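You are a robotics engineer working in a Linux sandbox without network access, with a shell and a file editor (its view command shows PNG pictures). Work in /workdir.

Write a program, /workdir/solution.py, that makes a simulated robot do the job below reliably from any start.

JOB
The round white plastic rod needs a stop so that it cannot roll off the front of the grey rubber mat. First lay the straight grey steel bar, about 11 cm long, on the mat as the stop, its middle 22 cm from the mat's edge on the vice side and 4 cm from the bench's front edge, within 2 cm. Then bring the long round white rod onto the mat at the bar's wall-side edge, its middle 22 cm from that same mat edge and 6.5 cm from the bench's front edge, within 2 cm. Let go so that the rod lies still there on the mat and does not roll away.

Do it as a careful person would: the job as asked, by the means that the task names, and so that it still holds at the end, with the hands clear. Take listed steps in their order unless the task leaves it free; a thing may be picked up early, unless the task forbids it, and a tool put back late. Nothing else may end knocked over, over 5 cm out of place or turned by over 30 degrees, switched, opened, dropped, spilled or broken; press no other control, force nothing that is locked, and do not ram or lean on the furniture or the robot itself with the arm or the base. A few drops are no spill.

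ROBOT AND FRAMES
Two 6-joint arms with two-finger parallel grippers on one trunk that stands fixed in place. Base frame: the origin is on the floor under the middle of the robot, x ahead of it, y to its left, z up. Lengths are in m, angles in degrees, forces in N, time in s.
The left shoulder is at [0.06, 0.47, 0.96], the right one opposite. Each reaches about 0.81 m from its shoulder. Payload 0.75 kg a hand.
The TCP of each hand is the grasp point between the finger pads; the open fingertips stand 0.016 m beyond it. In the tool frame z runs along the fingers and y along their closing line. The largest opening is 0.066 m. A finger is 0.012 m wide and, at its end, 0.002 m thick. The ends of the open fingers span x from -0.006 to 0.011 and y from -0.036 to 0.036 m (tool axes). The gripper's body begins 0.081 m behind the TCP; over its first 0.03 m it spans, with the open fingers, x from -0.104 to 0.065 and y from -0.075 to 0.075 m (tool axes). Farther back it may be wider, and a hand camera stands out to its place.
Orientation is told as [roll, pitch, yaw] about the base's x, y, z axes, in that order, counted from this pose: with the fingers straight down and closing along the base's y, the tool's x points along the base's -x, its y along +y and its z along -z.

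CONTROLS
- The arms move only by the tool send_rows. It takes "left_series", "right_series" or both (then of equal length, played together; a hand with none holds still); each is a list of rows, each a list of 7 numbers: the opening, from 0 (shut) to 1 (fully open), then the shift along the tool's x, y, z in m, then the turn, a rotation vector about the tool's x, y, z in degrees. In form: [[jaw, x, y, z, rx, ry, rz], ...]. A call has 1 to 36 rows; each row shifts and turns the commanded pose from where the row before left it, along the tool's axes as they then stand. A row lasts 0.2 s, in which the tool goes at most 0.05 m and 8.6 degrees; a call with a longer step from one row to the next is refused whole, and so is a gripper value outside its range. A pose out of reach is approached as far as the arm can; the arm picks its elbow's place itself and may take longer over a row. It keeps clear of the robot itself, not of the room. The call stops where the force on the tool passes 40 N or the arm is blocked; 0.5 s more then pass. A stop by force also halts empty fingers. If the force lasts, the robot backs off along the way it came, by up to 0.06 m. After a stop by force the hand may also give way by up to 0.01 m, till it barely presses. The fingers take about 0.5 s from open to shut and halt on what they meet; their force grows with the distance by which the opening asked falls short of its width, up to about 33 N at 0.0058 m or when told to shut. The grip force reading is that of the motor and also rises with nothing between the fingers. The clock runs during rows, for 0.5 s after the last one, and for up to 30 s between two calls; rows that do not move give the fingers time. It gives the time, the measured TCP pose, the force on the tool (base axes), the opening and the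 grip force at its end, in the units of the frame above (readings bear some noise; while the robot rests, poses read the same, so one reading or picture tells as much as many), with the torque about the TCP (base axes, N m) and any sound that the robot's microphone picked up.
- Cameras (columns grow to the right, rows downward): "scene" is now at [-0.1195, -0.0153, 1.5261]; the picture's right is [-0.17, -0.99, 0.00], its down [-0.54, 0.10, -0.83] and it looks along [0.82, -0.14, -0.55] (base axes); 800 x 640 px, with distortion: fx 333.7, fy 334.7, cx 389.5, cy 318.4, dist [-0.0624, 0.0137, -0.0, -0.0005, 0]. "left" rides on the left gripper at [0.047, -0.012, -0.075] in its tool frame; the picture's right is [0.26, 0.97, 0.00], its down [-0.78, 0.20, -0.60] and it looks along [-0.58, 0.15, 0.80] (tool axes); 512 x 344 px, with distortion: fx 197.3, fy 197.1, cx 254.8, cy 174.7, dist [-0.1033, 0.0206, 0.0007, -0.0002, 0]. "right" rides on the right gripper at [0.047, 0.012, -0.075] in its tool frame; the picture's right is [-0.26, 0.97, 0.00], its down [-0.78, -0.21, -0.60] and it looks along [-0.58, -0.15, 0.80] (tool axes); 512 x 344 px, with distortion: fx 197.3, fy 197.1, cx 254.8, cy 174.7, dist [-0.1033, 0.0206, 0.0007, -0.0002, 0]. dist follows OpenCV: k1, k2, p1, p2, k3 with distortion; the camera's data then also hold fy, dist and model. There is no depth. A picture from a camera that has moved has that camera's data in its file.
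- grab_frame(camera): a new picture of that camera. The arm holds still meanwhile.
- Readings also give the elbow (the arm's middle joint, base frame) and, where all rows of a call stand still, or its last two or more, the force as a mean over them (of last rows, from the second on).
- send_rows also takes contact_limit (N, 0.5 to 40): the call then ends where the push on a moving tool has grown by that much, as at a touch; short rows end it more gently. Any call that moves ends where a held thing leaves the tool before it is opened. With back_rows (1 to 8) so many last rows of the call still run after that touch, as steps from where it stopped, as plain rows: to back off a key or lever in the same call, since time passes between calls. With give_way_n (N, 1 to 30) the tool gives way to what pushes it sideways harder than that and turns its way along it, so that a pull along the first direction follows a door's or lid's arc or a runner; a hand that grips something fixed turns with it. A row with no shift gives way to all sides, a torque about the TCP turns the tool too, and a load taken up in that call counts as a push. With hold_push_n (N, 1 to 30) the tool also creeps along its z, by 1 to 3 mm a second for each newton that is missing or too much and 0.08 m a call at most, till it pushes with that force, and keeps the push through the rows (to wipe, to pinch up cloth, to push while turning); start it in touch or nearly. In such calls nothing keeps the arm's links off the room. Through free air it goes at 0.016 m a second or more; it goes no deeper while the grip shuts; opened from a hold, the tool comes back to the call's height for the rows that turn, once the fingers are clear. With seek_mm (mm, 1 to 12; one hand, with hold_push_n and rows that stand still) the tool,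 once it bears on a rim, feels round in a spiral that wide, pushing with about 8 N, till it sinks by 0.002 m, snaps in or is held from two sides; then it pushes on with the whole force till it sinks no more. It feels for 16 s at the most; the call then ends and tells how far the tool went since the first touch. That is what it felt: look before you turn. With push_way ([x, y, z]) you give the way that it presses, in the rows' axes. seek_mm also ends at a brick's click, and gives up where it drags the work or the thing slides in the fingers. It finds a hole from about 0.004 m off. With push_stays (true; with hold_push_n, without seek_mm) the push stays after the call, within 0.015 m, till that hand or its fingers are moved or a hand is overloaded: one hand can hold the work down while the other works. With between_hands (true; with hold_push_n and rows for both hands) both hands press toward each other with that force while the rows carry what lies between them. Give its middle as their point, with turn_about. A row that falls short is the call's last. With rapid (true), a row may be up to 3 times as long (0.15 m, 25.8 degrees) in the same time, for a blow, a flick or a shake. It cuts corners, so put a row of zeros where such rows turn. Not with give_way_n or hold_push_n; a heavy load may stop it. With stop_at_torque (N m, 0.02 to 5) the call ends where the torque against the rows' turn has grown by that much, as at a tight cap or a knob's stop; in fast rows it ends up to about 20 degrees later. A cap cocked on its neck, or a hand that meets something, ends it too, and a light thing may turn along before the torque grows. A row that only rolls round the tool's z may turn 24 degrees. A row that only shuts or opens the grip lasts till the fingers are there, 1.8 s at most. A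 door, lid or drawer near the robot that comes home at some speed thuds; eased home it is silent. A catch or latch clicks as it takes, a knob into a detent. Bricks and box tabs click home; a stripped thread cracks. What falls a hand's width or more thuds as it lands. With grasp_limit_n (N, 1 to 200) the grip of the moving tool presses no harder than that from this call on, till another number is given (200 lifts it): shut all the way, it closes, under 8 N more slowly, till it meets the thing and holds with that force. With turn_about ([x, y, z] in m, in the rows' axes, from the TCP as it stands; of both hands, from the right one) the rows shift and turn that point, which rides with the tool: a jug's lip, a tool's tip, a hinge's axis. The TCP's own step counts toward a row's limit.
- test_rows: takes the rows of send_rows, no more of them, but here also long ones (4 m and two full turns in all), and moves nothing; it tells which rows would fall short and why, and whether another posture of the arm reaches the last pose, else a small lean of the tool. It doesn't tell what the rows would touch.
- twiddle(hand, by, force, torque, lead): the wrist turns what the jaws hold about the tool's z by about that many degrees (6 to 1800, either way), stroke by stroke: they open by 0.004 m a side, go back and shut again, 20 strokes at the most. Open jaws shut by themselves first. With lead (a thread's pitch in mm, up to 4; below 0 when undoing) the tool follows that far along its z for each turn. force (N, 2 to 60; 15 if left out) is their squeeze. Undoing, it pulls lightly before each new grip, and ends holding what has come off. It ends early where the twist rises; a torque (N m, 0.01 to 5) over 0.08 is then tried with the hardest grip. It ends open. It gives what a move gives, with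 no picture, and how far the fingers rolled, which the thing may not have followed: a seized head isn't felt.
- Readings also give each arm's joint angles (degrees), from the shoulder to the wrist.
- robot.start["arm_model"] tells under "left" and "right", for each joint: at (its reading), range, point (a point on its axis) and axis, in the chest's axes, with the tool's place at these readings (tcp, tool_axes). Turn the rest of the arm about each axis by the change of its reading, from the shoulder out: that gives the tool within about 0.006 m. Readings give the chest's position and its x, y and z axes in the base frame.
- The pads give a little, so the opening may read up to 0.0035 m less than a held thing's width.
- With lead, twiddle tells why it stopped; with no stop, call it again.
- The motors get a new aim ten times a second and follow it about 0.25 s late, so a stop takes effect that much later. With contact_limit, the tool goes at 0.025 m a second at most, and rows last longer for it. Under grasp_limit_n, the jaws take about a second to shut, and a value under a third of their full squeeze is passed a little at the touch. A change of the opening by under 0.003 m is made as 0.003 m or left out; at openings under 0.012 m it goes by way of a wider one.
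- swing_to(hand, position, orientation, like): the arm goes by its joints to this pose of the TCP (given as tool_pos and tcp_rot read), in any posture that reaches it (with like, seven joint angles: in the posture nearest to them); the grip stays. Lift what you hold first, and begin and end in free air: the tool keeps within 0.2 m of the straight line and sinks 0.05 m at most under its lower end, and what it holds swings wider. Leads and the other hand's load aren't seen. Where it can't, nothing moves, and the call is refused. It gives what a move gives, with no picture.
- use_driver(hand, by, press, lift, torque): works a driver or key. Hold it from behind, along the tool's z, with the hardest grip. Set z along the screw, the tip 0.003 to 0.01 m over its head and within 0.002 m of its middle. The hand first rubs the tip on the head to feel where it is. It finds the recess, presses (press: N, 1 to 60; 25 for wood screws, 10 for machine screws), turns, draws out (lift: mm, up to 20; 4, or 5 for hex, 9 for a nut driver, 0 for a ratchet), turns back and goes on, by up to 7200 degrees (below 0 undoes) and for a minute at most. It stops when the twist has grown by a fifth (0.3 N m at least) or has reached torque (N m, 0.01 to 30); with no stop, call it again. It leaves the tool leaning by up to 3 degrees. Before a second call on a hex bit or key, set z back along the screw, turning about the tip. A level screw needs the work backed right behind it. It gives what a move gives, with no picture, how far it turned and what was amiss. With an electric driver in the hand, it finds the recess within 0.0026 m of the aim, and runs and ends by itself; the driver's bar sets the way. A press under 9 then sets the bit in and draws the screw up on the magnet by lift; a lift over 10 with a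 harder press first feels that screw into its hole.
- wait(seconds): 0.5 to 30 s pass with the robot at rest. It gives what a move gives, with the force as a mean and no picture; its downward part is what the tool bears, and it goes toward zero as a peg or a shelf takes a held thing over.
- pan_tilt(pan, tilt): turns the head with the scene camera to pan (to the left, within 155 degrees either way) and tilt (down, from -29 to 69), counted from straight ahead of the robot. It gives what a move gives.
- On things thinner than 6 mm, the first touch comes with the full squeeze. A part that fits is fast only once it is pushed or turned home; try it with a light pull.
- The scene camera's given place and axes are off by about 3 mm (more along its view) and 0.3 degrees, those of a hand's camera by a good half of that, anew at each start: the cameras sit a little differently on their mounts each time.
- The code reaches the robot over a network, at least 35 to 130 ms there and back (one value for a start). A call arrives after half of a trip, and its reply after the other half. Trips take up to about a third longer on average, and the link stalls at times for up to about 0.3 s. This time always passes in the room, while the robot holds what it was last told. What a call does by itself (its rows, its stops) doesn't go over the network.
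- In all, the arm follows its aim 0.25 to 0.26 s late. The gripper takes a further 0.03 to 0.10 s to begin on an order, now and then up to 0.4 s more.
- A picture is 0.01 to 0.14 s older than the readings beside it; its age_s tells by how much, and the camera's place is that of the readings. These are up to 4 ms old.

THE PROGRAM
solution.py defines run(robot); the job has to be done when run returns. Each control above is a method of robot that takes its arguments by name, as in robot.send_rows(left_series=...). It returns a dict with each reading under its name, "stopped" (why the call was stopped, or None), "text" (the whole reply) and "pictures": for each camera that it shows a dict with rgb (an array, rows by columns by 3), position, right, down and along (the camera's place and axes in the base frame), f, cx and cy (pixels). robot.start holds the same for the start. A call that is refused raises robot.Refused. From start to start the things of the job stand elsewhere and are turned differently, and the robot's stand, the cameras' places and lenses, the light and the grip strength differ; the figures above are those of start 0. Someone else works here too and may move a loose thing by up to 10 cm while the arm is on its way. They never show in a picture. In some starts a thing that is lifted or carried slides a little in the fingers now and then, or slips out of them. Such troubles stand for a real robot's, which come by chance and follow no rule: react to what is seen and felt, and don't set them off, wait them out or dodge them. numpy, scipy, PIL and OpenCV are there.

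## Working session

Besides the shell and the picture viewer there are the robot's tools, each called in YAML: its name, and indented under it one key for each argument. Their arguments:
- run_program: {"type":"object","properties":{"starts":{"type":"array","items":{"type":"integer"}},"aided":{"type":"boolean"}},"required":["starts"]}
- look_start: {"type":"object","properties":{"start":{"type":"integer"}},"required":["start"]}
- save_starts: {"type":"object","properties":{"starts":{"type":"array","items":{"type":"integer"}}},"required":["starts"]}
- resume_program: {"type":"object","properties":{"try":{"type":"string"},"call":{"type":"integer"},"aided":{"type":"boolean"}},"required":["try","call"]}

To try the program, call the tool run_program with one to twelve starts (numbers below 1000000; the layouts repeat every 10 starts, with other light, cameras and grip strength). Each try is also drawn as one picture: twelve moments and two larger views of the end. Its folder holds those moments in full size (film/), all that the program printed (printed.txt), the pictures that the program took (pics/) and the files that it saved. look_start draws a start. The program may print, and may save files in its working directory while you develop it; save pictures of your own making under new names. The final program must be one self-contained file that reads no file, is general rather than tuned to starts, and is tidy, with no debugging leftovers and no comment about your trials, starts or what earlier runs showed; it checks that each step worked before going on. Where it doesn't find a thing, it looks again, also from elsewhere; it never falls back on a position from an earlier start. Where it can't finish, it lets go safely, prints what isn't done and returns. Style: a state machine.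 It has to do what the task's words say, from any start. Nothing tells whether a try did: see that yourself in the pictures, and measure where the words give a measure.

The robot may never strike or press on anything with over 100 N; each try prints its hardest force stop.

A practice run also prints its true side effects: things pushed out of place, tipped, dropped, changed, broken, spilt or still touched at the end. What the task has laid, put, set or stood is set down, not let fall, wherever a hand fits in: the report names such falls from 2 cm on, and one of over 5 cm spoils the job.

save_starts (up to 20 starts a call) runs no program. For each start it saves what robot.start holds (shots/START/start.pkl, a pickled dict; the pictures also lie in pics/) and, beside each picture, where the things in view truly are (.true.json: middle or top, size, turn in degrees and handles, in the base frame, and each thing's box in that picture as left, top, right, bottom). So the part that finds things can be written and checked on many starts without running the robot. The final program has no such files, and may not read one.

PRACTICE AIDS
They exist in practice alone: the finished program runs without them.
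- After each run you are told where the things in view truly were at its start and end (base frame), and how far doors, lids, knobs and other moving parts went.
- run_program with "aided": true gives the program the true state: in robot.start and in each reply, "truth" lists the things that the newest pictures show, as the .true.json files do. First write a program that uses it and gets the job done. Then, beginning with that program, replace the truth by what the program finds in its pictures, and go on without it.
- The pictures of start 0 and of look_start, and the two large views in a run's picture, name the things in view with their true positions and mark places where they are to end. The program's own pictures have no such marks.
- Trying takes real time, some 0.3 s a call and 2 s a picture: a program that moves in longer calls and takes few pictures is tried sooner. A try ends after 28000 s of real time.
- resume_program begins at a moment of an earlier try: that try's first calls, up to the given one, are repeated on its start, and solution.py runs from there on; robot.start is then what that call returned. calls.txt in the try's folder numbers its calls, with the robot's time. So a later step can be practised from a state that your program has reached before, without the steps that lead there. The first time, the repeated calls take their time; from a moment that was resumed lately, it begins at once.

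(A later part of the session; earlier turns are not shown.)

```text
truly, at the start (base frame, m): tarnished steel bar middle [0.46, 0.351, 0.889], turned -90.0 degrees; rubber bench mat top [0.425, -0.01, 0.888], turned -90.0 degrees; long white rod middle [0.386, 0.403, 0.884], turned -90.0 degrees; aluminium workpiece middle [0.33, 0.585, 1.023], turned -90.0 degrees; air hose middle [0.636, -0.461, 0.905]; vice jaw middle [0.318, 0.588, 0.955], slid to -0.0004 (shut -0.036, open 0.07); vice handle middle [0.224, 0.588, 0.933], turned to -39.4 degrees (shut 0.0, open 360.0); red shop rag middle [0.667, -0.575, 0.891], its own corners [[0.568, -0.574, 0.882], [0.614, -0.6, 0.881], [0.766, -0.657, 0.883], [0.724, -0.462, 0.881]], 52% lying open; fine buffing disc middle [0.535, 0.307, 0.909], turned -12.0 degrees; grinder spindle middle [0.531, 0.286, 0.909], turned to 0.0 degrees (shut 0.0, open 360.0); vice tommy bar middle [0.221, 0.63, 0.882], slid to -0.0 (shut 0.0, open 0.132); throttle lever middle [0.501, 0.151, 0.942], turned to -0.0 degrees (shut 0.0, open 10.0); rag can lid middle [0.65, 0.49, 1.064], turned -90.0 degrees; air die grinder middle [0.502, 0.157, 0.912], turned -12.0 degrees; stainless rag can middle [0.65, 0.49, 0.971], turned -90.0 degrees; steel bushing middle [0.625, 0.288, 0.888], turned -90.0 degrees
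truly, at the end (base frame, m): tarnished steel bar middle [0.46, 0.351, 0.889], turned -90.0 degrees; rubber bench mat top [0.425, -0.01, 0.888], turned -90.0 degrees; long white rod middle [0.386, 0.403, 0.884], turned -90.0 degrees; aluminium workpiece middle [0.33, 0.585, 1.023], turned -90.0 degrees; vice jaw middle [0.318, 0.588, 0.955], slid to -0.0004 (shut -0.036, open 0.07); vice handle middle [0.224, 0.588, 0.933], turned to -39.4 degrees (shut 0.0, open 360.0); vice tommy bar middle [0.221, 0.63, 0.882], slid to -0.0 (shut 0.0, open 0.132); rag can lid middle [0.65, 0.49, 1.064], turned -90.0 degrees; fine buffing disc middle [0.535, 0.307, 0.909], turned -12.0 degrees; grinder spindle middle [0.531, 0.286, 0.909], turned to 0.0 degrees (shut 0.0, open 360.0); stainless rag can middle [0.65, 0.49, 0.971], turned -90.0 degrees; air hose middle [0.636, -0.461, 0.905]; throttle lever middle [0.501, 0.151, 0.942], turned to -0.0 degrees (shut 0.0, open 10.0); air die grinder middle [0.502, 0.157, 0.912], turned -12.0 degrees; chalk jar lid middle [0.643, 0.621, 0.933], turned -90.0 degrees
truly, parts that move: vice jaw slides from -36 (shut) to 70 (open) mm: -0.4 at the start, -0.4 to -0.4 on the way, -0.4 at the end; vice handle turns from 0 (shut) to 360 (open) degrees: -39.4 at the start, -39.4 to -39.4 on the way, -39.4 at the end; grinder spindle turns from 0 (shut) to 360 (open) degrees: 0 at the start, 0 to 0 on the way, 0 at the end; vice tommy bar slides from 0 (shut) to 132 (open) mm: -0 at the start, -0 to -0 on the way, -0 at the end; throttle lever turns from 0 (shut) to 10 (open) degrees: -0 at the start, -0 to -0 on the way, -0 at the end; throttle safety catch turns from 0 (shut) to 65 (open) degrees: -0 at the start, -0 to -0 on the way, -0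 at the end; coupler locking sleeve slides from 0 (shut) to 5 (open) mm: -0 at the start, -0 to -0 on the way, -0 at the end; lamp power switch turns from -14 (shut) to 14 (open) degrees: 14 at the start, 14 to 14 on the way, 14 at the end
 0.   0. -90.] got [0.285, 0.4681, 1.1385] [-0.3, 0.0, -89.9] d [ 5.  -1.9 -1.5] F [9.2, -2.0, 5.1] w 0.0661 0.2 q [0.5, -23.2, 0.0, 97.9, 0.0, 105.6, -89.5]
PLAN right bar None
PLAN right rod None
PLAN right goal (np.float64(1.5479099066877546), 22, 2, np.float64(0.5701247667356149))
# 34 send_rows real 1.4 t 46.5 stopped None pics []
   cmd [ 0.3539 -0.0115  1.11  ] [ -2.2 -22.   90.8] got [0.3545, -0.0131, 1.1055] [-2.7, -21.1, 91.1] d [ 0.6 -1.6 -4.5] F [-17.1, -23.6, -16.8] w 0.0661 0.1 q [53.3, 28.6, 0.0, 42.5, 10.6, 90.4, -35.5]
# 35 send_rows real 1.3 t 48.5 stopped None pics []
   cmd [0.4   0.02  0.985] [ -2.2 -22.   90.8] got [0.3994, 0.0189, 0.9847] [-2.6, -21.2, 91.1] d [-0.6 -1.1 -0.3] F [-0.6, 1.4, 4.9] w 0.0661 0.0 q [51.5, 38.3, 0.0, 49.3, 11.6, 74.4, -40.5]
# 36 grab_frame real 0.5 t None stopped None pics ['right']
# 37 send_rows real 0.6 t 50.0 stopped None pics []
   cmd [0.4  0.05 0.95] [ -2.2 -22.   90.8] got [0.3998, 0.0447, 0.9445] [-2.1, -20.7, 90.9] d [-0.2 -5.3 -5.5] F [-18.3, -24.0, -4.1] w 0.0661 0.0 q [53.1, 45.5, 0.0, 43.8, 11.3, 73.2, -39.1]
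# 38 grab_frame real 0.4 t None stopped None pics ['right']
# 39 send_rows real 0.4 t 51.3 stopped None pics []
   cmd [0.4   0.05  0.935] [ -2.2 -22.   90.8] got [0.4022, 0.0477, 0.9356] [-2.8, -21.5, 90.9] d [ 2.2 -2.3  0.6] F [5.6, 5.6, 7.4] w 0.046 0.0 q [53.1, 45.6, 0.0, 45.6, 11.3, 70.3, -39.4]
# 40 grab_frame real 0.4 t None stopped None pics ['right']
# 41 send_rows real 0.6 t 52.8 stopped None pics []
   cmd [0.4  0.05 0.98] [ -2.2 -22.   90.8] got [0.4017, 0.0473, 0.974] [-2.5, -21.0, 91.0] d [ 1.7 -2.7 -6. ] F [-21.1, -28.0, -8.3] w 0.046 0.1 q [53.1, 46.8, 0.0, 35.8, 10.8, 79.2, -37.7]
# 42 send_rows real 1.3 t 55.0 stopped None pics []
   cmd [ 0.3539 -0.0115  1.11  ] [ -2.2 -22.   90.8] got [0.3569, -0.008, 1.0871] [-1.3, -19.6, 90.5] d [  3.    3.5 -22.9] F [4.6, 5.7, -3.1] w 0.046 0.0 q [53.5, 30.9, 0.0, 41.9, 10.6, 90.6, -35.2]
# 43 send_rows real 0.5 t 56.4 stopped None pics []
   cmd [ 0.3539 -0.0115  1.11  ] [ -2.2 -22.   90.8] got [0.3563, -0.0082, 1.0876] [-1.2, -19.5, 90.5] d [  2.4   3.3 -22.4] F [-1.9, -3.5, -9.3] w 0.0661 0.1 q [53.5, 30.9, 0.0, 41.8, 10.5, 90.8, -35.2]
# 44 send_rows real 1.6 t 60.6 stopped None pics []
   cmd [ 0.28 -0.47  1.14] [ 0.  0. 90.] got [0.2818, -0.4692, 1.1396] [0.0, 0.0, 90.0] d [ 1.8  0.8 -0.4] F [11.3, 1.6, 9.8] w 0.0661 0.1 q [0.2, -23.9, 0.0, 98.3, 0.0, 105.7, -89.8]
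# 45 grab_frame real 1.4 t None stopped None pics ['scene']

start 3: the program ran to its end; ended at 60 s after 45 calls; force stops 0; side effects: none; picture: runs/003_start3/film.png
truly, at the start (base frame, m): tarnished steel bar middle [0.402, 0.396, 0.889], turned -90.0 degrees; rubber bench mat top [0.375, 0.04, 0.888], turned -90.0 degrees; long white rod middle [0.319, 0.405, 0.884], turned -90.0 degrees; air hose middle [0.586, -0.411, 0.905]; fine buffing disc middle [0.485, 0.357, 0.909], turned -12.0 degrees; grinder spindle middle [0.481, 0.336, 0.909], turned to 0.0 degrees (shut 0.0, open 360.0); red shop rag middle [0.617, -0.525, 0.891], its own corners [[0.518, -0.524, 0.882], [0.564, -0.55, 0.881], [0.716, -0.607, 0.883], [0.674, -0.412, 0.881]], 52% lying open; throttle lever middle [0.451, 0.201, 0.942], turned to -0.0 degrees (shut 0.0, open 10.0); aluminium workpiece middle [0.28, 0.635, 1.023], turned -90.0 degrees; air die grinder middle [0.452, 0.207, 0.912], turned -12.0 degrees; throttle safety catch middle [0.443, 0.163, 0.948], turned to -0.0 degrees (shut 0.0, open 65.0); rag can lid middle [0.599, 0.54, 1.064], turned -90.0 degrees; vice jaw middle [0.268, 0.638, 0.955], slid to -0.0004 (shut -0.036, open 0.07); steel bushing middle [0.575, 0.338, 0.888], turned -90.0 degrees; oil bottle nozzle cap middle [0.643, 0.238, 1.03], turned -90.0 degrees; stainless rag can middle [0.599, 0.54, 0.971], turned -90.0 degrees
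truly, at the end (base frame, m): tarnished steel bar middle [0.402, 0.396, 0.889], turned -90.0 degrees; rubber bench mat top [0.375, 0.04, 0.888], turned -90.0 degrees; long white rod middle [0.319, 0.405, 0.884], turned -90.0 degrees; aluminium workpiece middle [0.28, 0.635, 1.023], turned -90.0 degrees; vice jaw middle [0.268, 0.638, 0.955], slid to -0.0004 (shut -0.036, open 0.07); vice handle middle [0.174, 0.638, 0.933], turned to -39.4 degrees (shut 0.0, open 360.0); fine buffing disc middle [0.485, 0.357, 0.909], turned -12.0 degrees; grinder spindle middle [0.481, 0.336, 0.909], turned to 0.0 degrees (shut 0.0, open 360.0); rag can lid middle [0.599, 0.54, 1.064], turned -90.0 degrees; vice tommy bar middle [0.171, 0.68, 0.882], slid to -0.0 (shut 0.0, open 0.132); throttle lever middle [0.451, 0.201, 0.942], turned to -0.0 degrees (shut 0.0, open 10.0); stainless rag can middle [0.599, 0.54, 0.971], turned -90.0 degrees; air die grinder middle [0.452, 0.207, 0.912], turned -12.0 degrees; air hose middle [0.586, -0.411, 0.905]; throttle safety catch middle [0.443, 0.163, 0.948], turned to -0.0 degrees (shut 0.0, open 65.0); steel bushing middle [0.575, 0.338, 0.888], turned -90.0 degrees
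truly, parts that move: grinder spindle turns from 0 (shut) to 360 (open) degrees: 0 at the start, 0 to 0 on the way, 0 at the end; throttle lever turns from 0 (shut) to 10 (open) degrees: -0 at the start, -0 to -0 on the way, -0 at the end; throttle safety catch turns from 0 (shut) to 65 (open) degrees: -0 at the start, -0 to -0 on the way, -0 at the end; vice jaw slides from -36 (shut) to 70 (open) mm: -0.4 at the start, -0.4 to -0.4 on the way, -0.4 at the end; vice handle turns from 0 (shut) to 360 (open) degrees: -39.4 at the start, -39.4 to -39.4 on the way, -39.4 at the end; vice tommy bar slides from 0 (shut) to 132 (open) mm: -0 at the start, -0 to -0 on the way, -0 at the end; coupler locking sleeve slides from 0 (shut) to 5 (open) mm: -0 at the start, -0 to -0 on the way, -0 at the end; lamp power switch turns from -14 (shut) to 14 (open) degrees: 14 at the start, 14 to 14 on the way, 14 at the end
7 1.14] [  0.   0. -90.] got [0.2825, 0.4712, 1.1394] [0.0, -0.3, -90.0] d [ 2.5  1.2 -0.6] F [9.8, -0.3, 7.5] w 0.0659 0.0 q [-0.5, -23.7, 0.0, 98.2, 0.2, 105.6, -90.5]
PLAN right bar None
PLAN right rod None
PLAN right goal (np.float64(2.1440105298806147), 28, 2, np.float64(0.566399308613261))
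# 34 send_rows real 1.8 t 46.0 stopped None pics []
   cmd [0.3147 0.0408 1.11  ] [ -2.3 -28.   91.1] got [0.3143, 0.0395, 1.1062] [-3.0, -27.1, 91.4] d [-0.4 -1.3 -3.8] F [-14.6, -24.5, -15.3] w 0.0659 0.2 q [59.6, 29.7, 0.0, 42.3, 11.3, 83.2, -30.0]
# 35 send_rows real 1.2 t 48.0 stopped None pics []
   cmd [0.35  0.07  0.985] [ -2.3 -28.   91.1] got [0.3502, 0.0707, 0.9862] [-3.1, -27.4, 91.6] d [0.2 0.7 1.2] F [2.3, 5.3, 7.9] w 0.0659 0.0 q [57.9, 37.5, 0.0, 52.2, 13.2, 66.0, -35.8]
# 36 grab_frame real 0.5 t None stopped None pics ['right']
# 37 send_rows real 0.5 t 49.5 stopped None pics []
   cmd [0.35 0.1  0.95] [ -2.3 -28.   91.1] got [0.3502, 0.0973, 0.9453] [-2.5, -26.7, 91.3] d [ 0.2 -2.7 -4.7] F [-14.8, -25.8, -4.2] w 0.0659 0.0 q [59.3, 45.4, 0.0, 45.4, 12.8, 65.4, -34.4]
# 38 grab_frame real 0.4 t None stopped None pics ['right']
# 39 send_rows real 0.4 t 50.7 stopped None pics []
   cmd [0.35  0.1   0.935] [ -2.3 -28.   91.1] got [0.3519, 0.0996, 0.9364] [-3.2, -27.6, 91.6] d [ 1.9 -0.4  1.4] F [3.1, 5.3, 8.1] w 0.046 0.1 q [59.3, 45.3, 0.0, 47.6, 13.1, 62.3, -35.1]
# 40 grab_frame real 0.5 t None stopped None pics ['right']
# 41 send_rows real 0.6 t 52.2 stopped None pics []
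   cmd [0.35 0.1  0.98] [ -2.3 -28.   91.1] got [0.3505, 0.0989, 0.9741] [-2.7, -27.2, 91.5] d [ 0.5 -1.1 -5.9] F [-11.6, -20.5, -6.0] w 0.046 0.0 q [59.3, 45.7, 0.0, 39.5, 12.5, 70.4, -33.3]
# 42 send_rows real 1.1 t 54.2 stopped None pics []
   cmd [0.3147 0.0408 1.11  ] [ -2.3 -28.   91.1] got [0.3172, 0.0457, 1.0826] [-1.5, -25.3, 90.9] d [  2.5   4.9 -27.4] F [0.6, -1.1, -9.8] w 0.046 0.0 q [59.5, 32.2, 0.0, 42.1, 11.6, 83.1, -30.2]
# 43 send_rows real 0.5 t 55.6 stopped None pics []
   cmd [0.3147 0.0408 1.11  ] [ -2.3 -28.   91.1] got [0.3175, 0.045, 1.0834] [-1.8, -25.2, 91.0] d [  2.8   4.2 -26.6] F [-0.4, -2.0, -8.9] w 0.0659 0.1 q [59.5, 32.2, 0.0, 41.9, 11.4, 83.3, -30.2]
# 44 send_rows real 1.6 t 60.3 stopped None pics []
   cmd [ 0.28 -0.47  1.14] [ 0.  0. 90.] got [0.2833, -0.4692, 1.1386] [-0.2, -0.4, 90.2] d [ 3.3  0.8 -1.4] F [11.1, 1.9, 8.1] w 0.0659 0.1 q [-0.1, -23.8, 0.0, 98.3, 0.4, 105.3, -90.2]
# 45 grab_frame real 1.4 t None stopped None pics ['scene']

start 4: the program crashed; ended at 11 s after 6 calls; force stops 0; side effects: none; picture: runs/003_start4/film.png
truly, at the start (base frame, m): tarnished steel bar middle [0.526, 0.238, 0.889], turned -90.0 degrees; rubber bench mat top [0.475, -0.16, 0.888], turned -90.0 degrees; long white rod middle [0.433, 0.232, 0.884], turned -90.0 degrees; air hose coupler middle [0.53, -0.097, 0.908], turned -12.0 degrees; throttle safety catch middle [0.543, -0.037, 0.948], turned to -0.0 degrees (shut 0.0, open 65.0); coupler locking sleeve middle [0.534, -0.076, 0.908], slid to -0.0 (shut 0.0, open 0.005); throttle lever middle [0.551, 0.001, 0.942], turned to -0.0 degrees (shut 0.0, open 10.0); aluminium workpiece middle [0.38, 0.435, 1.023], turned -90.0 degrees; air die grinder middle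 [0.552, 0.006, 0.912], turned -12.0 degrees; vice jaw middle [0.369, 0.437, 0.955], slid to -0.0004 (shut -0.036, open 0.07); vice handle middle [0.274, 0.438, 0.933], turned to -39.4 degrees (shut 0.0, open 360.0); lamp power switch middle [0.379, 0.0, 0.767], turned to 14.0 degrees (shut -14.0, open 14.0); grinder spindle middle [0.581, 0.136, 0.909], turned to 0.0 degrees (shut 0.0, open 360.0); fine buffing disc middle [0.585, 0.157, 0.909], turned -12.0 degrees; vice tommy bar middle [0.272, 0.48, 0.882], slid to -0.0 (shut 0.0, open 0.132); rubber bench mat middle [0.63, -0.245, 0.884], turned -91.0 degrees
truly, at the end (base frame, m): tarnished steel bar middle [0.526, 0.238, 0.889], turned -90.0 degrees; rubber bench mat top [0.475, -0.16, 0.888], turned -90.0 degrees; long white rod middle [0.433, 0.232, 0.884], turned -90.0 degrees; aluminium workpiece middle [0.38, 0.435, 1.023], turned -90.0 degrees; vice jaw middle [0.369, 0.437, 0.955], slid to -0.0004 (shut -0.036, open 0.07); vice handle middle [0.274, 0.438, 0.933], turned to -39.4 degrees (shut 0.0, open 360.0); vice tommy bar middle [0.272, 0.48, 0.882], slid to -0.0 (shut 0.0, open 0.132); rag can lid middle [0.7, 0.339, 1.064], turned -90.0 degrees
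truly, parts that move: throttle safety catch turns from 0 (shut) to 65 (open) degrees: -0 at the start, -0 to -0 on the way, -0 at the end; coupler locking sleeve slides from 0 (shut) to 5 (open) mm: -0 at the start, -0 to -0 on the way, -0 at the end; throttle lever turns from 0 (shut) to 10 (open) degrees: -0 at the start, -0 to -0 on the way, -0 at the end; vice jaw slides from -36 (shut) to 70 (open) mm: -0.4 at the start, -0.4 to -0.4 on the way, -0.4 at the end; vice handle turns from 0 (shut) to 360 (open) degrees: -39.4 at the start, -39.4 to -39.4 on the way, -39.4 at the end; lamp power switch turns from -14 (shut) to 14 (open) degrees: 14 at the start, 14 to 14 on the way, 14 at the end; grinder spindle turns from 0 (shut) to 360 (open) degrees: 0 at the start, 0 to 0 on the way, 0 at the end; vice tommy bar slides from 0 (shut) to 132 (open) mm: -0 at the start, -0 to -0 on the way, -0 at the end
# 1 send_rows real 0.5 t 1.2 stopped None pics []
   cmd [0.2957 0.1961 1.1077] [0.5 0.3 0. ] got [0.296, 0.1964, 1.1076] [0.6, 0.2, 0.0] d [ 0.3  0.3 -0.1] F [0.8, -0.1, 1.1] w 0.0659 0.1 q [49.4, 1.5, 0.0, 79.2, -0.2, 99.9, 49.2]
# 2 send_rows real 1.3 t 4.7 stopped None pics []
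   cmd [0.28 0.47 1.14] [  0.   0. -90.] got [0.2826, 0.4718, 1.1366] [-0.3, -0.6, -89.9] d [ 2.6  1.8 -3.4] F [4.6, -1.8, 0.8] w 0.0659 0.1 q [-1.0, -23.7, 0.0, 98.7, 0.6, 105.4, -90.8]
# 3 send_rows real 0.5 t 6.1 stopped None pics []
   cmd [ 0.3367 -0.11    1.1   ] [-0.7  0.4  0.1] got [0.3354, -0.1118, 1.1029] [-0.5, 0.2, 0.0] d [-1.3 -1.8  2.9] F [-13.5, -18.9, -14.2] w 0.0659 0.0 q [52.5, 21.7, 0.0, 51.7, -0.1, 107.2, 52.4]
# 4 send_rows real 1.9 t 9.7 stopped None pics []
   cmd [ 0.28 -0.47  1.14] [ 0.  0. 90.] got [0.2819, -0.4727, 1.1387] [0.2, -0.9, 89.9] d [ 1.9 -2.7 -1.3] F [8.7, 0.8, 4.0] w 0.0659 0.3 q [-1.5, -23.8, 0.0, 98.4, 0.9, 105.6, -91.2]
# 5 pan_tilt real 0.4 t 10.9 stopped None pics []
# 6 grab_frame real 1.1 t None stopped None pics ['scene']
Traceback (most recent call last):
  File "solution.py", line 84, in run
    bar=np.array(truth(o,'tarnished steel bar')['centre']); rod=np.array(truth(o,'long white rod')['centre']); g=truth(o,'air die grinder')['centre']
                                                                                                                 ~~~~~~~~~~~~~~~~~~~~~~~~~~^^^^^^^^^^
TypeError: 'NoneType' object is not subscriptable

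start 5: the program ran to its end; ended at 62 s after 45 calls; force stops 0; side effects: none; picture: runs/003_start5/film.png
truly, at the start (base frame, m): tarnished steel bar middle [0.48, 0.384, 0.889], turned -90.0 degrees; rubber bench mat top [0.425, -0.01, 0.888], turned -90.0 degrees; long white rod middle [0.369, 0.405, 0.884], turned -90.0 degrees; aluminium workpiece middle [0.33, 0.585, 1.023], turned -90.0 degrees; air hose coupler middle [0.48, 0.053, 0.908], turned -12.0 degrees; coupler locking sleeve middle [0.484, 0.074, 0.908], slid to -0.0 (shut 0.0, open 0.005); vice jaw middle [0.319, 0.588, 0.955], slid to -0.0004 (shut -0.036, open 0.07); throttle safety catch middle [0.493, 0.113, 0.948], turned to -0.0 degrees (shut 0.0, open 65.0); vice handle middle [0.224, 0.588, 0.933], turned to -39.4 degrees (shut 0.0, open 360.0); throttle lever middle [0.501, 0.151, 0.942], turned to -0.0 degrees (shut 0.0, open 10.0); air die grinder middle [0.502, 0.156, 0.912], turned -12.0 degrees; fine buffing disc middle [0.535, 0.307, 0.909], turned -12.0 degrees; grinder spindle middle [0.531, 0.286, 0.909], turned to 0.0 degrees (shut 0.0, open 360.0); lamp power switch middle [0.329, 0.15, 0.767], turned to 14.0 degrees (shut -14.0, open 14.0); vice tommy bar middle [0.222, 0.63, 0.882], slid to -0.0 (shut 0.0, open 0.132); rubber bench mat middle [0.58, -0.095, 0.884], turned -91.0 degrees
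truly, at the end (base frame, m): tarnished steel bar middle [0.48, 0.384, 0.889], turned -90.0 degrees; rubber bench mat top [0.425, -0.01, 0.888], turned -90.0 degrees; long white rod middle [0.369, 0.405, 0.884], turned -90.0 degrees; aluminium workpiece middle [0.33, 0.585, 1.023], turned -90.0 degrees; vice jaw middle [0.319, 0.588, 0.955], slid to -0.0004 (shut -0.036, open 0.07); vice handle middle [0.224, 0.588, 0.933], turned to -39.4 degrees (shut 0.0, open 360.0); vice tommy bar middle [0.222, 0.63, 0.882], slid to -0.0 (shut 0.0, open 0.132); rag can lid middle [0.65, 0.489, 1.064], turned -90.0 degrees; fine buffing disc middle [0.535, 0.307, 0.909], turned -12.0 degrees; grinder spindle middle [0.531, 0.286, 0.909], turned to 0.0 degrees (shut 0.0, open 360.0); stainless rag can middle [0.65, 0.489, 0.971], turned -90.0 degrees; air hose middle [0.636, -0.461, 0.905]; chalk jar lid middle [0.643, 0.621, 0.933], turned -90.0 degrees; throttle lever middle [0.501, 0.151, 0.942], turned to -0.0 degrees (shut 0.0, open 10.0); air die grinder middle [0.502, 0.156, 0.912], turned -12.0 degrees
truly, parts that move: coupler locking sleeve slides from 0 (shut) to 5 (open) mm: -0 at the start, -0 to -0 on the way, -0 at the end; vice jaw slides from -36 (shut) to 70 (open) mm: -0.4 at the start, -0.4 to -0.4 on the way, -0.4 at the end; throttle safety catch turns from 0 (shut) to 65 (open) degrees: -0 at the start, -0 to -0 on the way, -0 at the end; vice handle turns from 0 (shut) to 360 (open) degrees: -39.4 at the start, -39.4 to -39.4 on the way, -39.4 at the end; throttle lever turns from 0 (shut) to 10 (open) degrees: -0 at the start, -0 to -0 on the way, -0 at the end; grinder spindle turns from 0 (shut) to 360 (open) degrees: 0 at the start, 0 to 0 on the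 way, 0 at the end; lamp power switch turns from -14 (shut) to 14 (open) degrees: 14 at the start, 14 to 14 on the way, 14 at the end; vice tommy bar slides from 0 (shut) to 132 (open) mm: -0 at the start, -0 to -0 on the way, -0 at the end
[  0.   0. -90.] got [0.2857, 0.471, 1.1401] [-0.5, -0.2, -90.0] d [5.7 1.  0.1] F [11.4, -1.3, 6.3] w 0.066 0.2 q [-0.5, -22.9, 0.0, 97.3, 0.2, 106.0, -90.4]
PLAN right bar None
PLAN right rod None
PLAN right goal (np.float64(1.5099290882498648), 22, 2, np.float64(0.5693444408112769))
# 34 send_rows real 1.9 t 47.0 stopped None pics []
   cmd [ 0.3543 -0.0118  1.11  ] [ -2.2 -22.   90.8] got [0.3535, -0.0185, 1.114] [-2.3, -22.2, 90.6] d [-0.8 -6.7  4. ] F [-14.9, -20.0, -13.5] w 0.066 0.0 q [52.7, 26.9, 0.0, 44.0, 11.5, 89.9, -35.5]
# 35 send_rows real 0.8 t 49.0 stopped None pics []
   cmd [0.4   0.019 0.985] [ -2.2 -22.   90.8] got [0.399, 0.0167, 0.9931] [-2.4, -22.4, 90.9] d [-1.  -2.3  8.1] F [0.9, 2.0, 5.5] w 0.066 0.1 q [51.1, 37.0, 0.0, 50.4, 12.7, 73.9, -40.9]
# 36 grab_frame real 0.7 t None stopped None pics ['right']
# 37 send_rows real 0.5 t 50.5 stopped None pics []
   cmd [0.4   0.049 0.95 ] [ -2.2 -22.   90.8] got [0.3977, 0.0438, 0.9548] [-1.8, -21.9, 90.7] d [-2.3 -5.2  4.8] F [-14.7, -20.4, -4.0] w 0.066 0.0 q [52.9, 43.8, 0.0, 45.3, 12.3, 72.6, -39.3]
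# 38 grab_frame real 0.5 t None stopped None pics ['right']
# 39 send_rows real 0.6 t 52.3 stopped None pics []
   cmd [0.4   0.049 0.935] [ -2.2 -22.   90.8] got [0.4006, 0.0471, 0.9438] [-2.4, -22.6, 90.8] d [ 0.6 -1.9  8.8] F [4.4, 4.9, 6.4] w 0.046 0.1 q [52.9, 44.3, 0.0, 46.7, 12.4, 69.8, -39.7]
# 40 grab_frame real 0.4 t None stopped None pics ['right']
# 41 send_rows real 0.5 t 53.8 stopped None pics []
   cmd [0.4   0.049 0.98 ] [ -2.2 -22.   90.8] got [0.3999, 0.0476, 0.9835] [-2.1, -22.5, 90.9] d [-0.1 -1.4  3.5] F [-19.4, -25.0, -8.9] w 0.046 0.0 q [52.9, 45.5, 0.0, 36.7, 12.1, 78.6, -38.0]
# 42 send_rows real 0.6 t 55.9 stopped None pics []
   cmd [ 0.3543 -0.0118  1.11  ] [ -2.2 -22.   90.8] got [0.3582, -0.0103, 1.0951] [-0.8, -20.9, 90.3] d [  3.9   1.5 -14.9] F [-1.8, -1.6, -8.9] w 0.046 0.1 q [52.7, 30.4, 0.0, 41.5, 11.9, 90.8, -35.5]
# 43 send_rows real 0.7 t 57.3 stopped None pics []
   cmd [ 0.3543 -0.0118  1.11  ] [ -2.2 -22.   90.8] got [0.358, -0.0107, 1.098] [-0.9, -21.0, 90.4] d [  3.7   1.1 -12. ] F [1.2, 3.9, -4.5] w 0.066 0.1 q [52.7, 30.4, 0.0, 41.0, 11.9, 91.2, -35.5]
# 44 send_rows real 1.5 t 61.5 stopped None pics []
   cmd [ 0.28 -0.47  1.14] [ 0.  0. 90.] got [0.2832, -0.4752, 1.1353] [0.4, -1.7, 89.9] d [ 3.2 -5.2 -4.7] F [8.9, 1.1, 3.8] w 0.066 0.0 q [-2.8, -23.5, 0.0, 98.8, 1.7, 105.2, -92.3]
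# 45 grab_frame real 1.3 t None stopped None pics ['scene']

start 6: the program crashed; ended at 11 s after 6 calls; force stops 0; side effects: none; picture: runs/003_start6/film.png
truly, at the start (base frame, m): tarnished steel bar middle [0.51, 0.093, 0.889], turned -90.0 degrees; rubber bench mat top [0.475, -0.26, 0.888], turned -90.0 degrees; long white rod middle [0.445, 0.113, 0.884], turned -90.0 degrees; throttle safety catch middle [0.543, -0.137, 0.948], turned to -0.0 degrees (shut 0.0, open 65.0); air hose coupler middle [0.53, -0.197, 0.908], turned -12.0 degrees; coupler locking sleeve middle [0.534, -0.176, 0.908], slid to -0.0 (shut 0.0, open 0.005); throttle lever middle [0.551, -0.099, 0.942], turned to -0.0 degrees (shut 0.0, open 10.0); air die grinder middle [0.552, -0.093, 0.912], turned -12.0 degrees; lamp power switch middle [0.379, -0.1, 0.767], turned to 14.0 degrees (shut -14.0, open 14.0); vice tommy bar middle [0.271, 0.38, 0.882], slid to -0.0 (shut 0.0, open 0.132); aluminium workpiece middle [0.38, 0.335, 1.023], turned -90.0 degrees; grinder spindle middle [0.581, 0.036, 0.909], turned to 0.0 degrees (shut 0.0, open 360.0); vice jaw middle [0.368, 0.338, 0.955], slid to -0.0004 (shut -0.036, open 0.07); fine buffing disc middle [0.585, 0.057, 0.909], turned -12.0 degrees; vice handle middle [0.274, 0.338, 0.933], turned to -39.4 degrees (shut 0.0, open 360.0); rubber bench mat middle [0.631, -0.344, 0.884], turned -91.0 degrees
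truly, at the end (base frame, m): tarnished steel bar middle [0.51, 0.093, 0.889], turned -90.0 degrees; rubber bench mat top [0.475, -0.26, 0.888], turned -90.0 degrees; long white rod middle [0.445, 0.113, 0.884], turned -90.0 degrees; aluminium workpiece middle [0.38, 0.335, 1.023], turned -90.0 degrees; vice jaw middle [0.368, 0.338, 0.955], slid to -0.0004 (shut -0.036, open 0.07); vice handle middle [0.274, 0.338, 0.933], turned to -39.4 degrees (shut 0.0, open 360.0); vice tommy bar middle [0.271, 0.38, 0.882], slid to -0.0 (shut 0.0, open 0.132); air hose coupler middle [0.53, -0.197, 0.908], turned -12.0 degrees; rubber bench mat middle [0.631, -0.344, 0.884], turned -91.0 degrees; coupler locking sleeve middle [0.534, -0.176, 0.908], slid to -0.0 (shut 0.0, open 0.005)
truly, parts that move: throttle safety catch turns from 0 (shut) to 65 (open) degrees: -0 at the start, -0 to -0 on the way, -0 at the end; coupler locking sleeve slides from 0 (shut) to 5 (open) mm: -0 at the start, -0 to -0 on the way, -0 at the end; throttle lever turns from 0 (shut) to 10 (open) degrees: -0 at the start, -0 to -0 on the way, -0 at the end; lamp power switch turns from -14 (shut) to 14 (open) degrees: 14 at the start, 14 to 14 on the way, 14 at the end; vice tommy bar slides from 0 (shut) to 132 (open) mm: -0 at the start, -0 to -0 on the way, -0 at the end; grinder spindle turns from 0 (shut) to 360 (open) degrees: 0 at the start, 0 to 0 on the way, 0 at the end; vice jaw slides from -36 (shut) to 70 (open) mm: -0.4 at the start, -0.4 to -0.4 on the way, -0.4 at the end; vice handle turns from 0 (shut) to 360 (open) degrees: -39.4 at the start, -39.4 to -39.4 on the way, -39.4 at the end
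# 1 send_rows real 0.6 t 1.6 stopped None pics []
   cmd [0.352 0.689 1.1  ] [-1.1  1.4  0.1] got [0.3509, 0.688, 1.0994] [-1.1, 1.1, 0.1] d [-1.1 -1.  -0.6] F [-9.4, -8.2, -11.0] w 0.0661 0.1 q [-36.9, 2.4, 0.0, 79.6, 0.2, 99.6, -36.9]
# 2 send_rows real 1.2 t 5.2 stopped None pics []
   cmd [0.28 0.47 1.14] [  0.   0. -90.] got [0.2827, 0.47, 1.1381] [-0.1, 0.6, -89.6] d [ 2.7  0.  -1.9] F [11.0, 1.3, 7.2] w 0.0661 0.0 q [0.5, -23.8, 0.0, 98.4, -0.7, 105.4, -89.3]
# 3 send_rows real 0.8 t 6.6 stopped None pics []
   cmd [ 0.3158 -0.1597  1.1   ] [-0.5  0.4  0.1] got [0.3148, -0.1613, 1.1018] [-0.1, 0.2, 0.1] d [-1.  -1.6  1.8] F [-9.8, -12.3, -9.9] w 0.0661 0.1 q [50.4, 9.1, 0.0, 70.3, 0.1, 100.8, 50.3]
# 4 send_rows real 1.2 t 10.1 stopped None pics []
   cmd [ 0.28 -0.47  1.14] [ 0.  0. 90.] got [0.2828, -0.4709, 1.1369] [0.3, -0.8, 89.9] d [ 2.8 -0.9 -3.1] F [9.2, 1.0, 5.7] w 0.0661 0.0 q [-0.9, -23.6, 0.0, 98.6, 0.8, 105.4, -90.6]
# 5 pan_tilt real 0.4 t 11.3 stopped None pics []
# 6 grab_frame real 1.2 t None stopped None pics ['scene']
Traceback (most recent call last):
  File "solution.py", line 84, in run
    bar=np.array(truth(o,'tarnished steel bar')['centre']); rod=np.array(truth(o,'long white rod')['centre']); g=truth(o,'air die grinder')['centre']
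                                                                                                                 ~~~~~~~~~~~~~~~~~~~~~~~~~~^^^^^^^^^^
TypeError: 'NoneType' object is not subscriptable

start 7: the program ran to its end; ended at 61 s after 45 calls; force stops 0; side effects: none; picture: runs/003_start7/film.png
truly, at the start (base frame, m): tarnished steel bar middle [0.351, 0.471, 0.889], turned -90.0 degrees; rubber bench mat top [0.325, 0.04, 0.888], turned -90.0 degrees; long white rod middle [0.281, 0.452, 0.884], turned -90.0 degrees; fine buffing disc middle [0.435, 0.357, 0.909], turned -12.0 degrees; grinder spindle middle [0.431, 0.336, 0.909], turned to 0.0 degrees (shut 0.0, open 360.0); air hose middle [0.536, -0.411, 0.905]; rag can lid middle [0.549, 0.54, 1.064], turned -90.0 degrees; red shop rag middle [0.567, -0.525, 0.891], its own corners [[0.468, -0.524, 0.882], [0.514, -0.55, 0.881], [0.666, -0.607, 0.883], [0.624, -0.412, 0.881]], 52% lying open; stainless rag can middle [0.549, 0.54, 0.971], turned -90.0 degrees; steel bushing middle [0.525, 0.338, 0.888], turned -90.0 degrees; throttle lever middle [0.401, 0.201, 0.942], turned to -0.0 degrees (shut 0.0, open 10.0); air die grinder middle [0.402, 0.207, 0.912], turned -12.0 degrees; aluminium workpiece middle [0.23, 0.635, 1.023], turned -90.0 degrees; drilled steel strap middle [0.571, 0.383, 0.881], turned -129.0 degrees; steel offcut middle [0.59, 0.442, 0.882], turned -120.0 degrees; oil bottle nozzle cap middle [0.593, 0.238, 1.03], turned -90.0 degrees
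truly, at the end (base frame, m): tarnished steel bar middle [0.351, 0.471, 0.889], turned -90.0 degrees; rubber bench mat top [0.325, 0.04, 0.888], turned -90.0 degrees; long white rod middle [0.281, 0.452, 0.884], turned -90.0 degrees; aluminium workpiece middle [0.23, 0.635, 1.023], turned -90.0 degrees; vice jaw middle [0.218, 0.638, 0.955], slid to -0.0004 (shut -0.036, open 0.07); rag can lid middle [0.549, 0.54, 1.064], turned -90.0 degrees; fine buffing disc middle [0.435, 0.357, 0.909], turned -12.0 degrees; grinder spindle middle [0.431, 0.336, 0.909], turned to 0.0 degrees (shut 0.0, open 360.0); vice handle middle [0.124, 0.638, 0.933], turned to -39.4 degrees (shut 0.0, open 360.0); stainless rag can middle [0.549, 0.54, 0.971], turned -90.0 degrees; air hose middle [0.536, -0.411, 0.905]; throttle lever middle [0.401, 0.201, 0.942], turned to -0.0 degrees (shut 0.0, open 10.0); air die grinder middle [0.402, 0.207, 0.912], turned -12.0 degrees; vice tommy bar middle [0.121, 0.68, 0.882], slid to -0.0 (shut 0.0, open 0.132); steel bushing middle [0.525, 0.338, 0.888], turned -90.0 degrees; red shop rag middle [0.567, -0.525, 0.891], its own corners [[0.468, -0.524, 0.882], [0.514, -0.55, 0.881], [0.666, -0.607, 0.883], [0.624, -0.412, 0.881]], 52% lying open
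truly, parts that move: grinder spindle turns from 0 (shut) to 360 (open) degrees: 0 at the start, 0 to 0 on the way, 0 at the end; throttle lever turns from 0 (shut) to 10 (open) degrees: -0 at the start, -0 to -0 on the way, -0 at the end; throttle safety catch turns from 0 (shut) to 65 (open) degrees: -0 at the start, -0 to -0 on the way, -0 at the end; vice jaw slides from -36 (shut) to 70 (open) mm: -0.4 at the start, -0.4 to -0.4 on the way, -0.4 at the end; vice handle turns from 0 (shut) to 360 (open) degrees: -39.4 at the start, -39.4 to -39.4 on the way, -39.4 at the end; vice tommy bar slides from 0 (shut) to 132 (open) mm: -0 at the start, -0 to -0 on the way, -0 at the end; lamp power switch turns from -14 (shut) to 14 (open) degrees: 14 at the start, 14 to 14 on the way, 14 at the end; coupler locking sleeve slides from 0 (shut) to 5 (open) mm: -0 at the start, -0 to -0 on the way, -0 at the end

   cmd [0.28 0.47 1.14] [  0.   0. -90.] got [0.2837, 0.4694, 1.1379] [0.2, 0.0, -89.9] d [ 3.7 -0.6 -2.1] F [10.5, -1.6, 6.8] w 0.066 0.0 q [0.1, -23.7, 0.0, 98.5, 0.0, 105.1, -89.9]
PLAN right bar None
PLAN right rod None
PLAN right goal (np.float64(1.2349501773569402), 20, 2, np.float64(0.5678311563461782))
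# 34 send_rows real 1.8 t 46.5 stopped None pics []
   cmd [0.2681 0.0314 1.11  ] [ -2.1 -20.   90.7] got [0.2669, 0.031, 1.103] [-2.8, -19.1, 91.0] d [-1.2 -0.4 -7. ] F [-11.1, -24.4, -15.5] w 0.066 0.0 q [65.5, 28.2, 0.0, 43.2, 5.6, 90.1, -24.1]
# 35 send_rows real 0.7 t 48.6 stopped None pics []
   cmd [0.3   0.07  0.985] [ -2.1 -20.   90.7] got [0.301, 0.0725, 0.9834] [-2.9, -19.4, 91.1] d [ 1.   2.5 -1.6] F [2.9, 5.4, 7.3] w 0.066 0.1 q [64.0, 37.5, 0.0, 50.7, 6.4, 73.3, -27.5]
# 36 grab_frame real 0.8 t None stopped None pics ['right']
# 37 send_rows real 0.5 t 50.1 stopped None pics []
   cmd [0.3  0.1  0.95] [ -2.1 -20.   90.7] got [0.3019, 0.0951, 0.942] [-2.3, -18.6, 90.9] d [ 1.9 -4.9 -8. ] F [-11.0, -27.1, -4.6] w 0.066 0.1 q [64.9, 44.8, 0.0, 45.1, 6.2, 72.4, -26.7]
# 38 grab_frame real 0.5 t None stopped None pics ['right']
# 39 send_rows real 0.5 t 51.5 stopped None pics []
   cmd [0.3   0.1   0.935] [ -2.1 -20.   90.7] got [0.3034, 0.0976, 0.9306] [-2.8, -19.4, 90.9] d [ 3.4 -2.4 -4.4] F [4.1, 9.1, 6.7] w 0.046 0.0 q [64.9, 44.8, 0.0, 47.4, 6.2, 69.2, -26.8]
# 40 grab_frame real 0.5 t None stopped None pics ['right']
# 41 send_rows real 0.5 t 53.0 stopped None pics []
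   cmd [0.3  0.1  0.98] [ -2.1 -20.   90.7] got [0.3006, 0.0959, 0.9721] [-2.6, -18.9, 90.9] d [ 0.6 -4.1 -7.9] F [-13.4, -32.4, -8.9] w 0.046 0.1 q [65.1, 45.0, 0.0, 39.0, 5.9, 77.9, -25.8]
# 42 send_rows real 0.7 t 55.2 stopped None pics []
   cmd [0.2681 0.0314 1.11  ] [ -2.1 -20.   90.7] got [0.2719, 0.0361, 1.0861] [-1.9, -17.5, 90.7] d [  3.8   4.7 -23.9] F [7.4, 14.8, 1.7] w 0.046 0.0 q [65.2, 30.9, 0.0, 41.7, 5.7, 90.7, -24.4]
# 43 send_rows real 0.8 t 56.6 stopped None pics []
   cmd [0.2681 0.0314 1.11  ] [ -2.1 -20.   90.7] got [0.2716, 0.0354, 1.0869] [-1.9, -17.5, 90.7] d [  3.5   4.  -23.1] F [14.5, 29.3, 14.1] w 0.066 0.0 q [65.2, 30.6, 0.0, 42.1, 5.7, 90.6, -24.4]
# 44 send_rows real 1.5 t 61.0 stopped None pics []
   cmd [ 0.28 -0.47  1.14] [ 0.  0. 90.] got [0.2811, -0.4681, 1.1391] [0.1, -0.1, 89.9] d [ 1.1  1.9 -0.9] F [9.5, 1.1, 4.9] w 0.066 0.1 q [0.4, -24.0, 0.0, 98.5, 0.1, 105.6, -89.5]
# 45 grab_frame real 1.3 t None stopped None pics ['scene']

start 8: the program crashed; ended at 11 s after 6 calls; force stops 0; side effects: none; picture: runs/003_start8/film.png
truly, at the start (base frame, m): tarnished steel bar middle [0.45, 0.152, 0.889], turned -90.0 degrees; rubber bench mat top [0.475, -0.26, 0.888], turned -90.0 degrees; long white rod middle [0.42, 0.109, 0.884], turned -90.0 degrees; aluminium workpiece middle [0.38, 0.335, 1.023], turned -90.0 degrees; vice jaw middle [0.368, 0.338, 0.955], slid to -0.0004 (shut -0.036, open 0.07); vice handle middle [0.274, 0.338, 0.933], turned to -39.4 degrees (shut 0.0, open 360.0); fine buffing disc middle [0.585, 0.057, 0.909], turned -12.0 degrees; grinder spindle middle [0.581, 0.036, 0.909], turned to 0.0 degrees (shut 0.0, open 360.0); throttle safety catch middle [0.543, -0.137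, 0.948], turned to -0.0 degrees (shut 0.0, open 65.0); throttle lever middle [0.551, -0.099, 0.942], turned to -0.0 degrees (shut 0.0, open 10.0); air die grinder middle [0.552, -0.093, 0.912], turned -12.0 degrees; coupler locking sleeve middle [0.534, -0.176, 0.908], slid to -0.0 (shut 0.0, open 0.005); air hose coupler middle [0.53, -0.197, 0.908], turned -12.0 degrees; vice tommy bar middle [0.271, 0.38, 0.882], slid to -0.0 (shut 0.0, open 0.132); lamp power switch middle [0.379, -0.1, 0.767], turned to 14.0 degrees (shut -14.0, open 14.0); steel bushing middle [0.675, 0.038, 0.888], turned -90.0 degrees
truly, at the end (base frame, m): tarnished steel bar middle [0.45, 0.152, 0.889], turned -90.0 degrees; rubber bench mat top [0.475, -0.26, 0.888], turned -90.0 degrees; long white rod middle [0.42, 0.109, 0.884], turned -90.0 degrees; aluminium workpiece middle [0.38, 0.335, 1.023], turned -90.0 degrees; vice jaw middle [0.368, 0.338, 0.955], slid to -0.0004 (shut -0.036, open 0.07); vice handle middle [0.274, 0.338, 0.933], turned to -39.4 degrees (shut 0.0, open 360.0); vice tommy bar middle [0.271, 0.38, 0.882], slid to -0.0 (shut 0.0, open 0.132); air hose coupler middle [0.53, -0.197, 0.908], turned -12.0 degrees; rubber bench mat middle [0.631, -0.344, 0.884], turned -91.0 degrees; coupler locking sleeve middle [0.534, -0.176, 0.908], slid to -0.0 (shut 0.0, open 0.005)
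truly, parts that move: vice jaw slides from -36 (shut) to 70 (open) mm: -0.4 at the start, -0.4 to -0.4 on the way, -0.4 at the end; vice handle turns from 0 (shut) to 360 (open) degrees: -39.4 at the start, -39.4 to -39.4 on the way, -39.4 at the end; grinder spindle turns from 0 (shut) to 360 (open) degrees: 0 at the start, 0 to 0 on the way, 0 at the end; throttle safety catch turns from 0 (shut) to 65 (open) degrees: -0 at the start, -0 to -0 on the way, -0 at the end; throttle lever turns from 0 (shut) to 10 (open) degrees: -0 at the start, -0 to -0 on the way, -0 at the end; coupler locking sleeve slides from 0 (shut) to 5 (open) mm: -0 at the start, -0 to -0 on the way, -0 at the end; vice tommy bar slides from 0 (shut) to 132 (open) mm: -0 at the start, -0 to -0 on the way, -0 at the end; lamp power switch turns from -14 (shut) to 14 (open) degrees: 14 at the start, 14 to 14 on the way, 14 at the end
# 1 send_rows real 0.6 t 1.4 stopped None pics []
   cmd [0.3377 0.1076 1.1   ] [0.5 0.3 0. ] got [0.3362, 0.1094, 1.1043] [0.0, -0.1, 0.0] d [-1.5  1.8  4.3] F [-13.1, 19.7, -13.6] w 0.0659 0.1 q [52.6, 21.9, 0.0, 51.1, 0.0, 106.9, 52.5]
# 2 send_rows real 1.4 t 5.0 stopped None pics []
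   cmd [0.28 0.47 1.14] [  0.   0. -90.] got [0.2835, 0.4709, 1.1382] [-0.4, -0.7, -89.9] d [ 3.5  0.9 -1.8] F [8.9, -1.4, 4.6] w 0.0659 0.0 q [-0.8, -23.4, 0.0, 98.2, 0.7, 105.6, -90.6]
# 3 send_rows real 0.5 t 6.1 stopped None pics []
   cmd [ 0.2637 -0.1215  1.1   ] [-0.6  0.3  0.1] got [0.2625, -0.1234, 1.1031] [-0.3, 0.1, 0.1] d [-1.2 -1.9  3.1] F [-8.4, -15.5, -11.6] w 0.0659 0.1 q [59.8, 9.4, 0.0, 69.7, -0.1, 101.2, 59.6]
# 4 send_rows real 1.8 t 9.7 stopped None pics []
   cmd [ 0.28 -0.47  1.14] [ 0.  0. 90.] got [0.2816, -0.4708, 1.1355] [0.5, -0.9, 90.0] d [ 1.6 -0.8 -4.5] F [8.3, 1.7, 2.0] w 0.0659 0.1 q [-0.9, -23.8, 0.0, 99.0, 0.8, 105.3, -90.8]
# 5 pan_tilt real 0.4 t 10.9 stopped None pics []
# 6 grab_frame real 1.0 t None stopped None pics ['scene']
Traceback (most recent call last):
  File "solution.py", line 84, in run
    bar=np.array(truth(o,'tarnished steel bar')['centre']); rod=np.array(truth(o,'long white rod')['centre']); g=truth(o,'air die grinder')['centre']
                                                                                                                 ~~~~~~~~~~~~~~~~~~~~~~~~~~^^^^^^^^^^
TypeError: 'NoneType' object is not subscriptable

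start 9: the program crashed; ended at 11 s after 6 calls; force stops 0; side effects: none; picture: runs/003_start9/film.png
truly, at the start (base frame, m): tarnished steel bar middle [0.528, 0.048, 0.889], turned -90.0 degrees; rubber bench mat top [0.475, -0.36, 0.888], turned -90.0 degrees; long white rod middle [0.447, 0.036, 0.884], turned -90.0 degrees; throttle lever middle [0.551, -0.199, 0.942], turned to -0.0 degrees (shut 0.0, open 10.0); coupler locking sleeve middle [0.534, -0.276, 0.908], slid to -0.0 (shut 0.0, open 0.005); air hose coupler middle [0.53, -0.297, 0.908], turned -12.0 degrees; air die grinder middle [0.552, -0.194, 0.912], turned -12.0 degrees; medium buffing disc middle [0.722, 0.665, 0.885], turned -90.0 degrees; lamp power switch middle [0.379, -0.2, 0.767], turned to 14.0 degrees (shut -14.0, open 14.0); grinder spindle middle [0.581, -0.064, 0.909], turned to 0.0 degrees (shut 0.0, open 360.0); aluminium workpiece middle [0.38, 0.235, 1.023], turned -90.0 degrees; vice tommy bar middle [0.271, 0.28, 0.882], slid to -0.0 (shut 0.0, open 0.132); vice jaw middle [0.368, 0.237, 0.955], slid to -0.0004 (shut -0.036, open 0.07); fine buffing disc middle [0.585, -0.043, 0.909], turned -12.0 degrees; coarse buffing disc middle [0.745, 0.775, 0.885], turned -90.0 degrees; fine buffing disc middle [0.772, 0.625, 0.885], turned -90.0 degrees
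truly, at the end (base frame, m): tarnished steel bar middle [0.528, 0.048, 0.889], turned -90.0 degrees; rubber bench mat top [0.475, -0.36, 0.888], turned -90.0 degrees; long white rod middle [0.447, 0.036, 0.884], turned -90.0 degrees; aluminium workpiece middle [0.38, 0.235, 1.023], turned -90.0 degrees; vice jaw middle [0.368, 0.237, 0.955], slid to -0.0004 (shut -0.036, open 0.07); vice handle middle [0.274, 0.238, 0.933], turned to -39.4 degrees (shut 0.0, open 360.0); vice tommy bar middle [0.271, 0.28, 0.882], slid to -0.0 (shut 0.0, open 0.132); air hose coupler middle [0.53, -0.297, 0.908], turned -12.0 degrees; coupler locking sleeve middle [0.534, -0.276, 0.908], slid to -0.0 (shut 0.0, open 0.005); throttle safety catch middle [0.543, -0.237, 0.948], turned to -0.0 degrees (shut 0.0, open 65.0); throttle lever middle [0.551, -0.199, 0.942], turned to -0.0 degrees (shut 0.0, open 10.0); rubber bench mat middle [0.63, -0.445, 0.884], turned -91.0 degrees
truly, parts that move: throttle lever turns from 0 (shut) to 10 (open) degrees: -0 at the start, -0 to -0 on the way, -0 at the end; coupler locking sleeve slides from 0 (shut) to 5 (open) mm: -0 at the start, -0 to -0 on the way, -0 at the end; lamp power switch turns from -14 (shut) to 14 (open) degrees: 14 at the start, 14 to 14 on the way, 14 at the end; grinder spindle turns from 0 (shut) to 360 (open) degrees: 0 at the start, 0 to 0 on the way, 0 at the end; vice tommy bar slides from 0 (shut) to 132 (open) mm: -0 at the start, -0 to -0 on the way, -0 at the end; vice jaw slides from -36 (shut) to 70 (open) mm: -0.4 at the start, -0.4 to -0.4 on the way, -0.4 at the end; vice handle turns from 0 (shut) to 360 (open) degrees: -39.4 at the start, -39.4 to -39.4 on the way, -39.4 at the end; throttle safety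 catch turns from 0 (shut) to 65 (open) degrees: -0 at the start, -0 to -0 on the way, -0 at the end
# 1 send_rows real 0.6 t 1.6 stopped None pics []
   cmd [0.384  0.6383 1.1   ] [-0.7  1.5 -0. ] got [0.3823, 0.6372, 1.0979] [-0.8, 1.4, 0.1] d [-1.7 -1.1 -2.1] F [-8.5, -4.3, -8.6] w 0.0659 0.2 q [-27.5, 2.4, 0.0, 79.9, 0.1, 99.4, -27.4]
# 2 send_rows real 1.3 t 5.2 stopped None pics []
   cmd [0.28 0.47 1.14] [  0.   0. -90.] got [0.2825, 0.4684, 1.1389] [0.0, 0.5, -89.6] d [ 2.5 -1.6 -1.1] F [9.6, 0.5, 5.4] w 0.0659 0.1 q [0.9, -23.8, 0.0, 98.3, -0.5, 105.5, -89.0]
# 3 send_rows real 0.7 t 6.3 stopped None pics []
   cmd [ 0.2825 -0.2135  1.131 ] [-0.3  0.3  0. ] got [0.2826, -0.2134, 1.1307] [-0.2, 0.3, 0.0] d [ 0.1  0.1 -0.3] F [-0.4, 0.8, -0.6] w 0.0659 0.1 q [49.0, -2.0, 0.0, 78.8, 0.1, 103.6, 49.0]
# 4 send_rows real 1.3 t 9.9 stopped None pics []
   cmd [ 0.28 -0.47  1.14] [ 0.  0. 90.] got [0.2831, -0.4707, 1.1373] [0.5, -0.6, 89.8] d [ 3.1 -0.7 -2.7] F [10.8, 1.4, 5.6] w 0.0659 0.0 q [-0.7, -23.4, 0.0, 98.3, 0.6, 105.7, -90.4]
# 5 pan_tilt real 0.4 t 11.1 stopped None pics []
# 6 grab_frame real 1.3 t None stopped None pics ['scene']
Traceback (most recent call last):
  File "solution.py", line 84, in run
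    bar=np.array(truth(o,'tarnished steel bar')['centre']); rod=np.array(truth(o,'long white rod')['centre']); g=truth(o,'air die grinder')['centre']
                                                                                                                 ~~~~~~~~~~~~~~~~~~~~~~~~~~^^^^^^^^^^
TypeError: 'NoneType' object is not subscriptable
```

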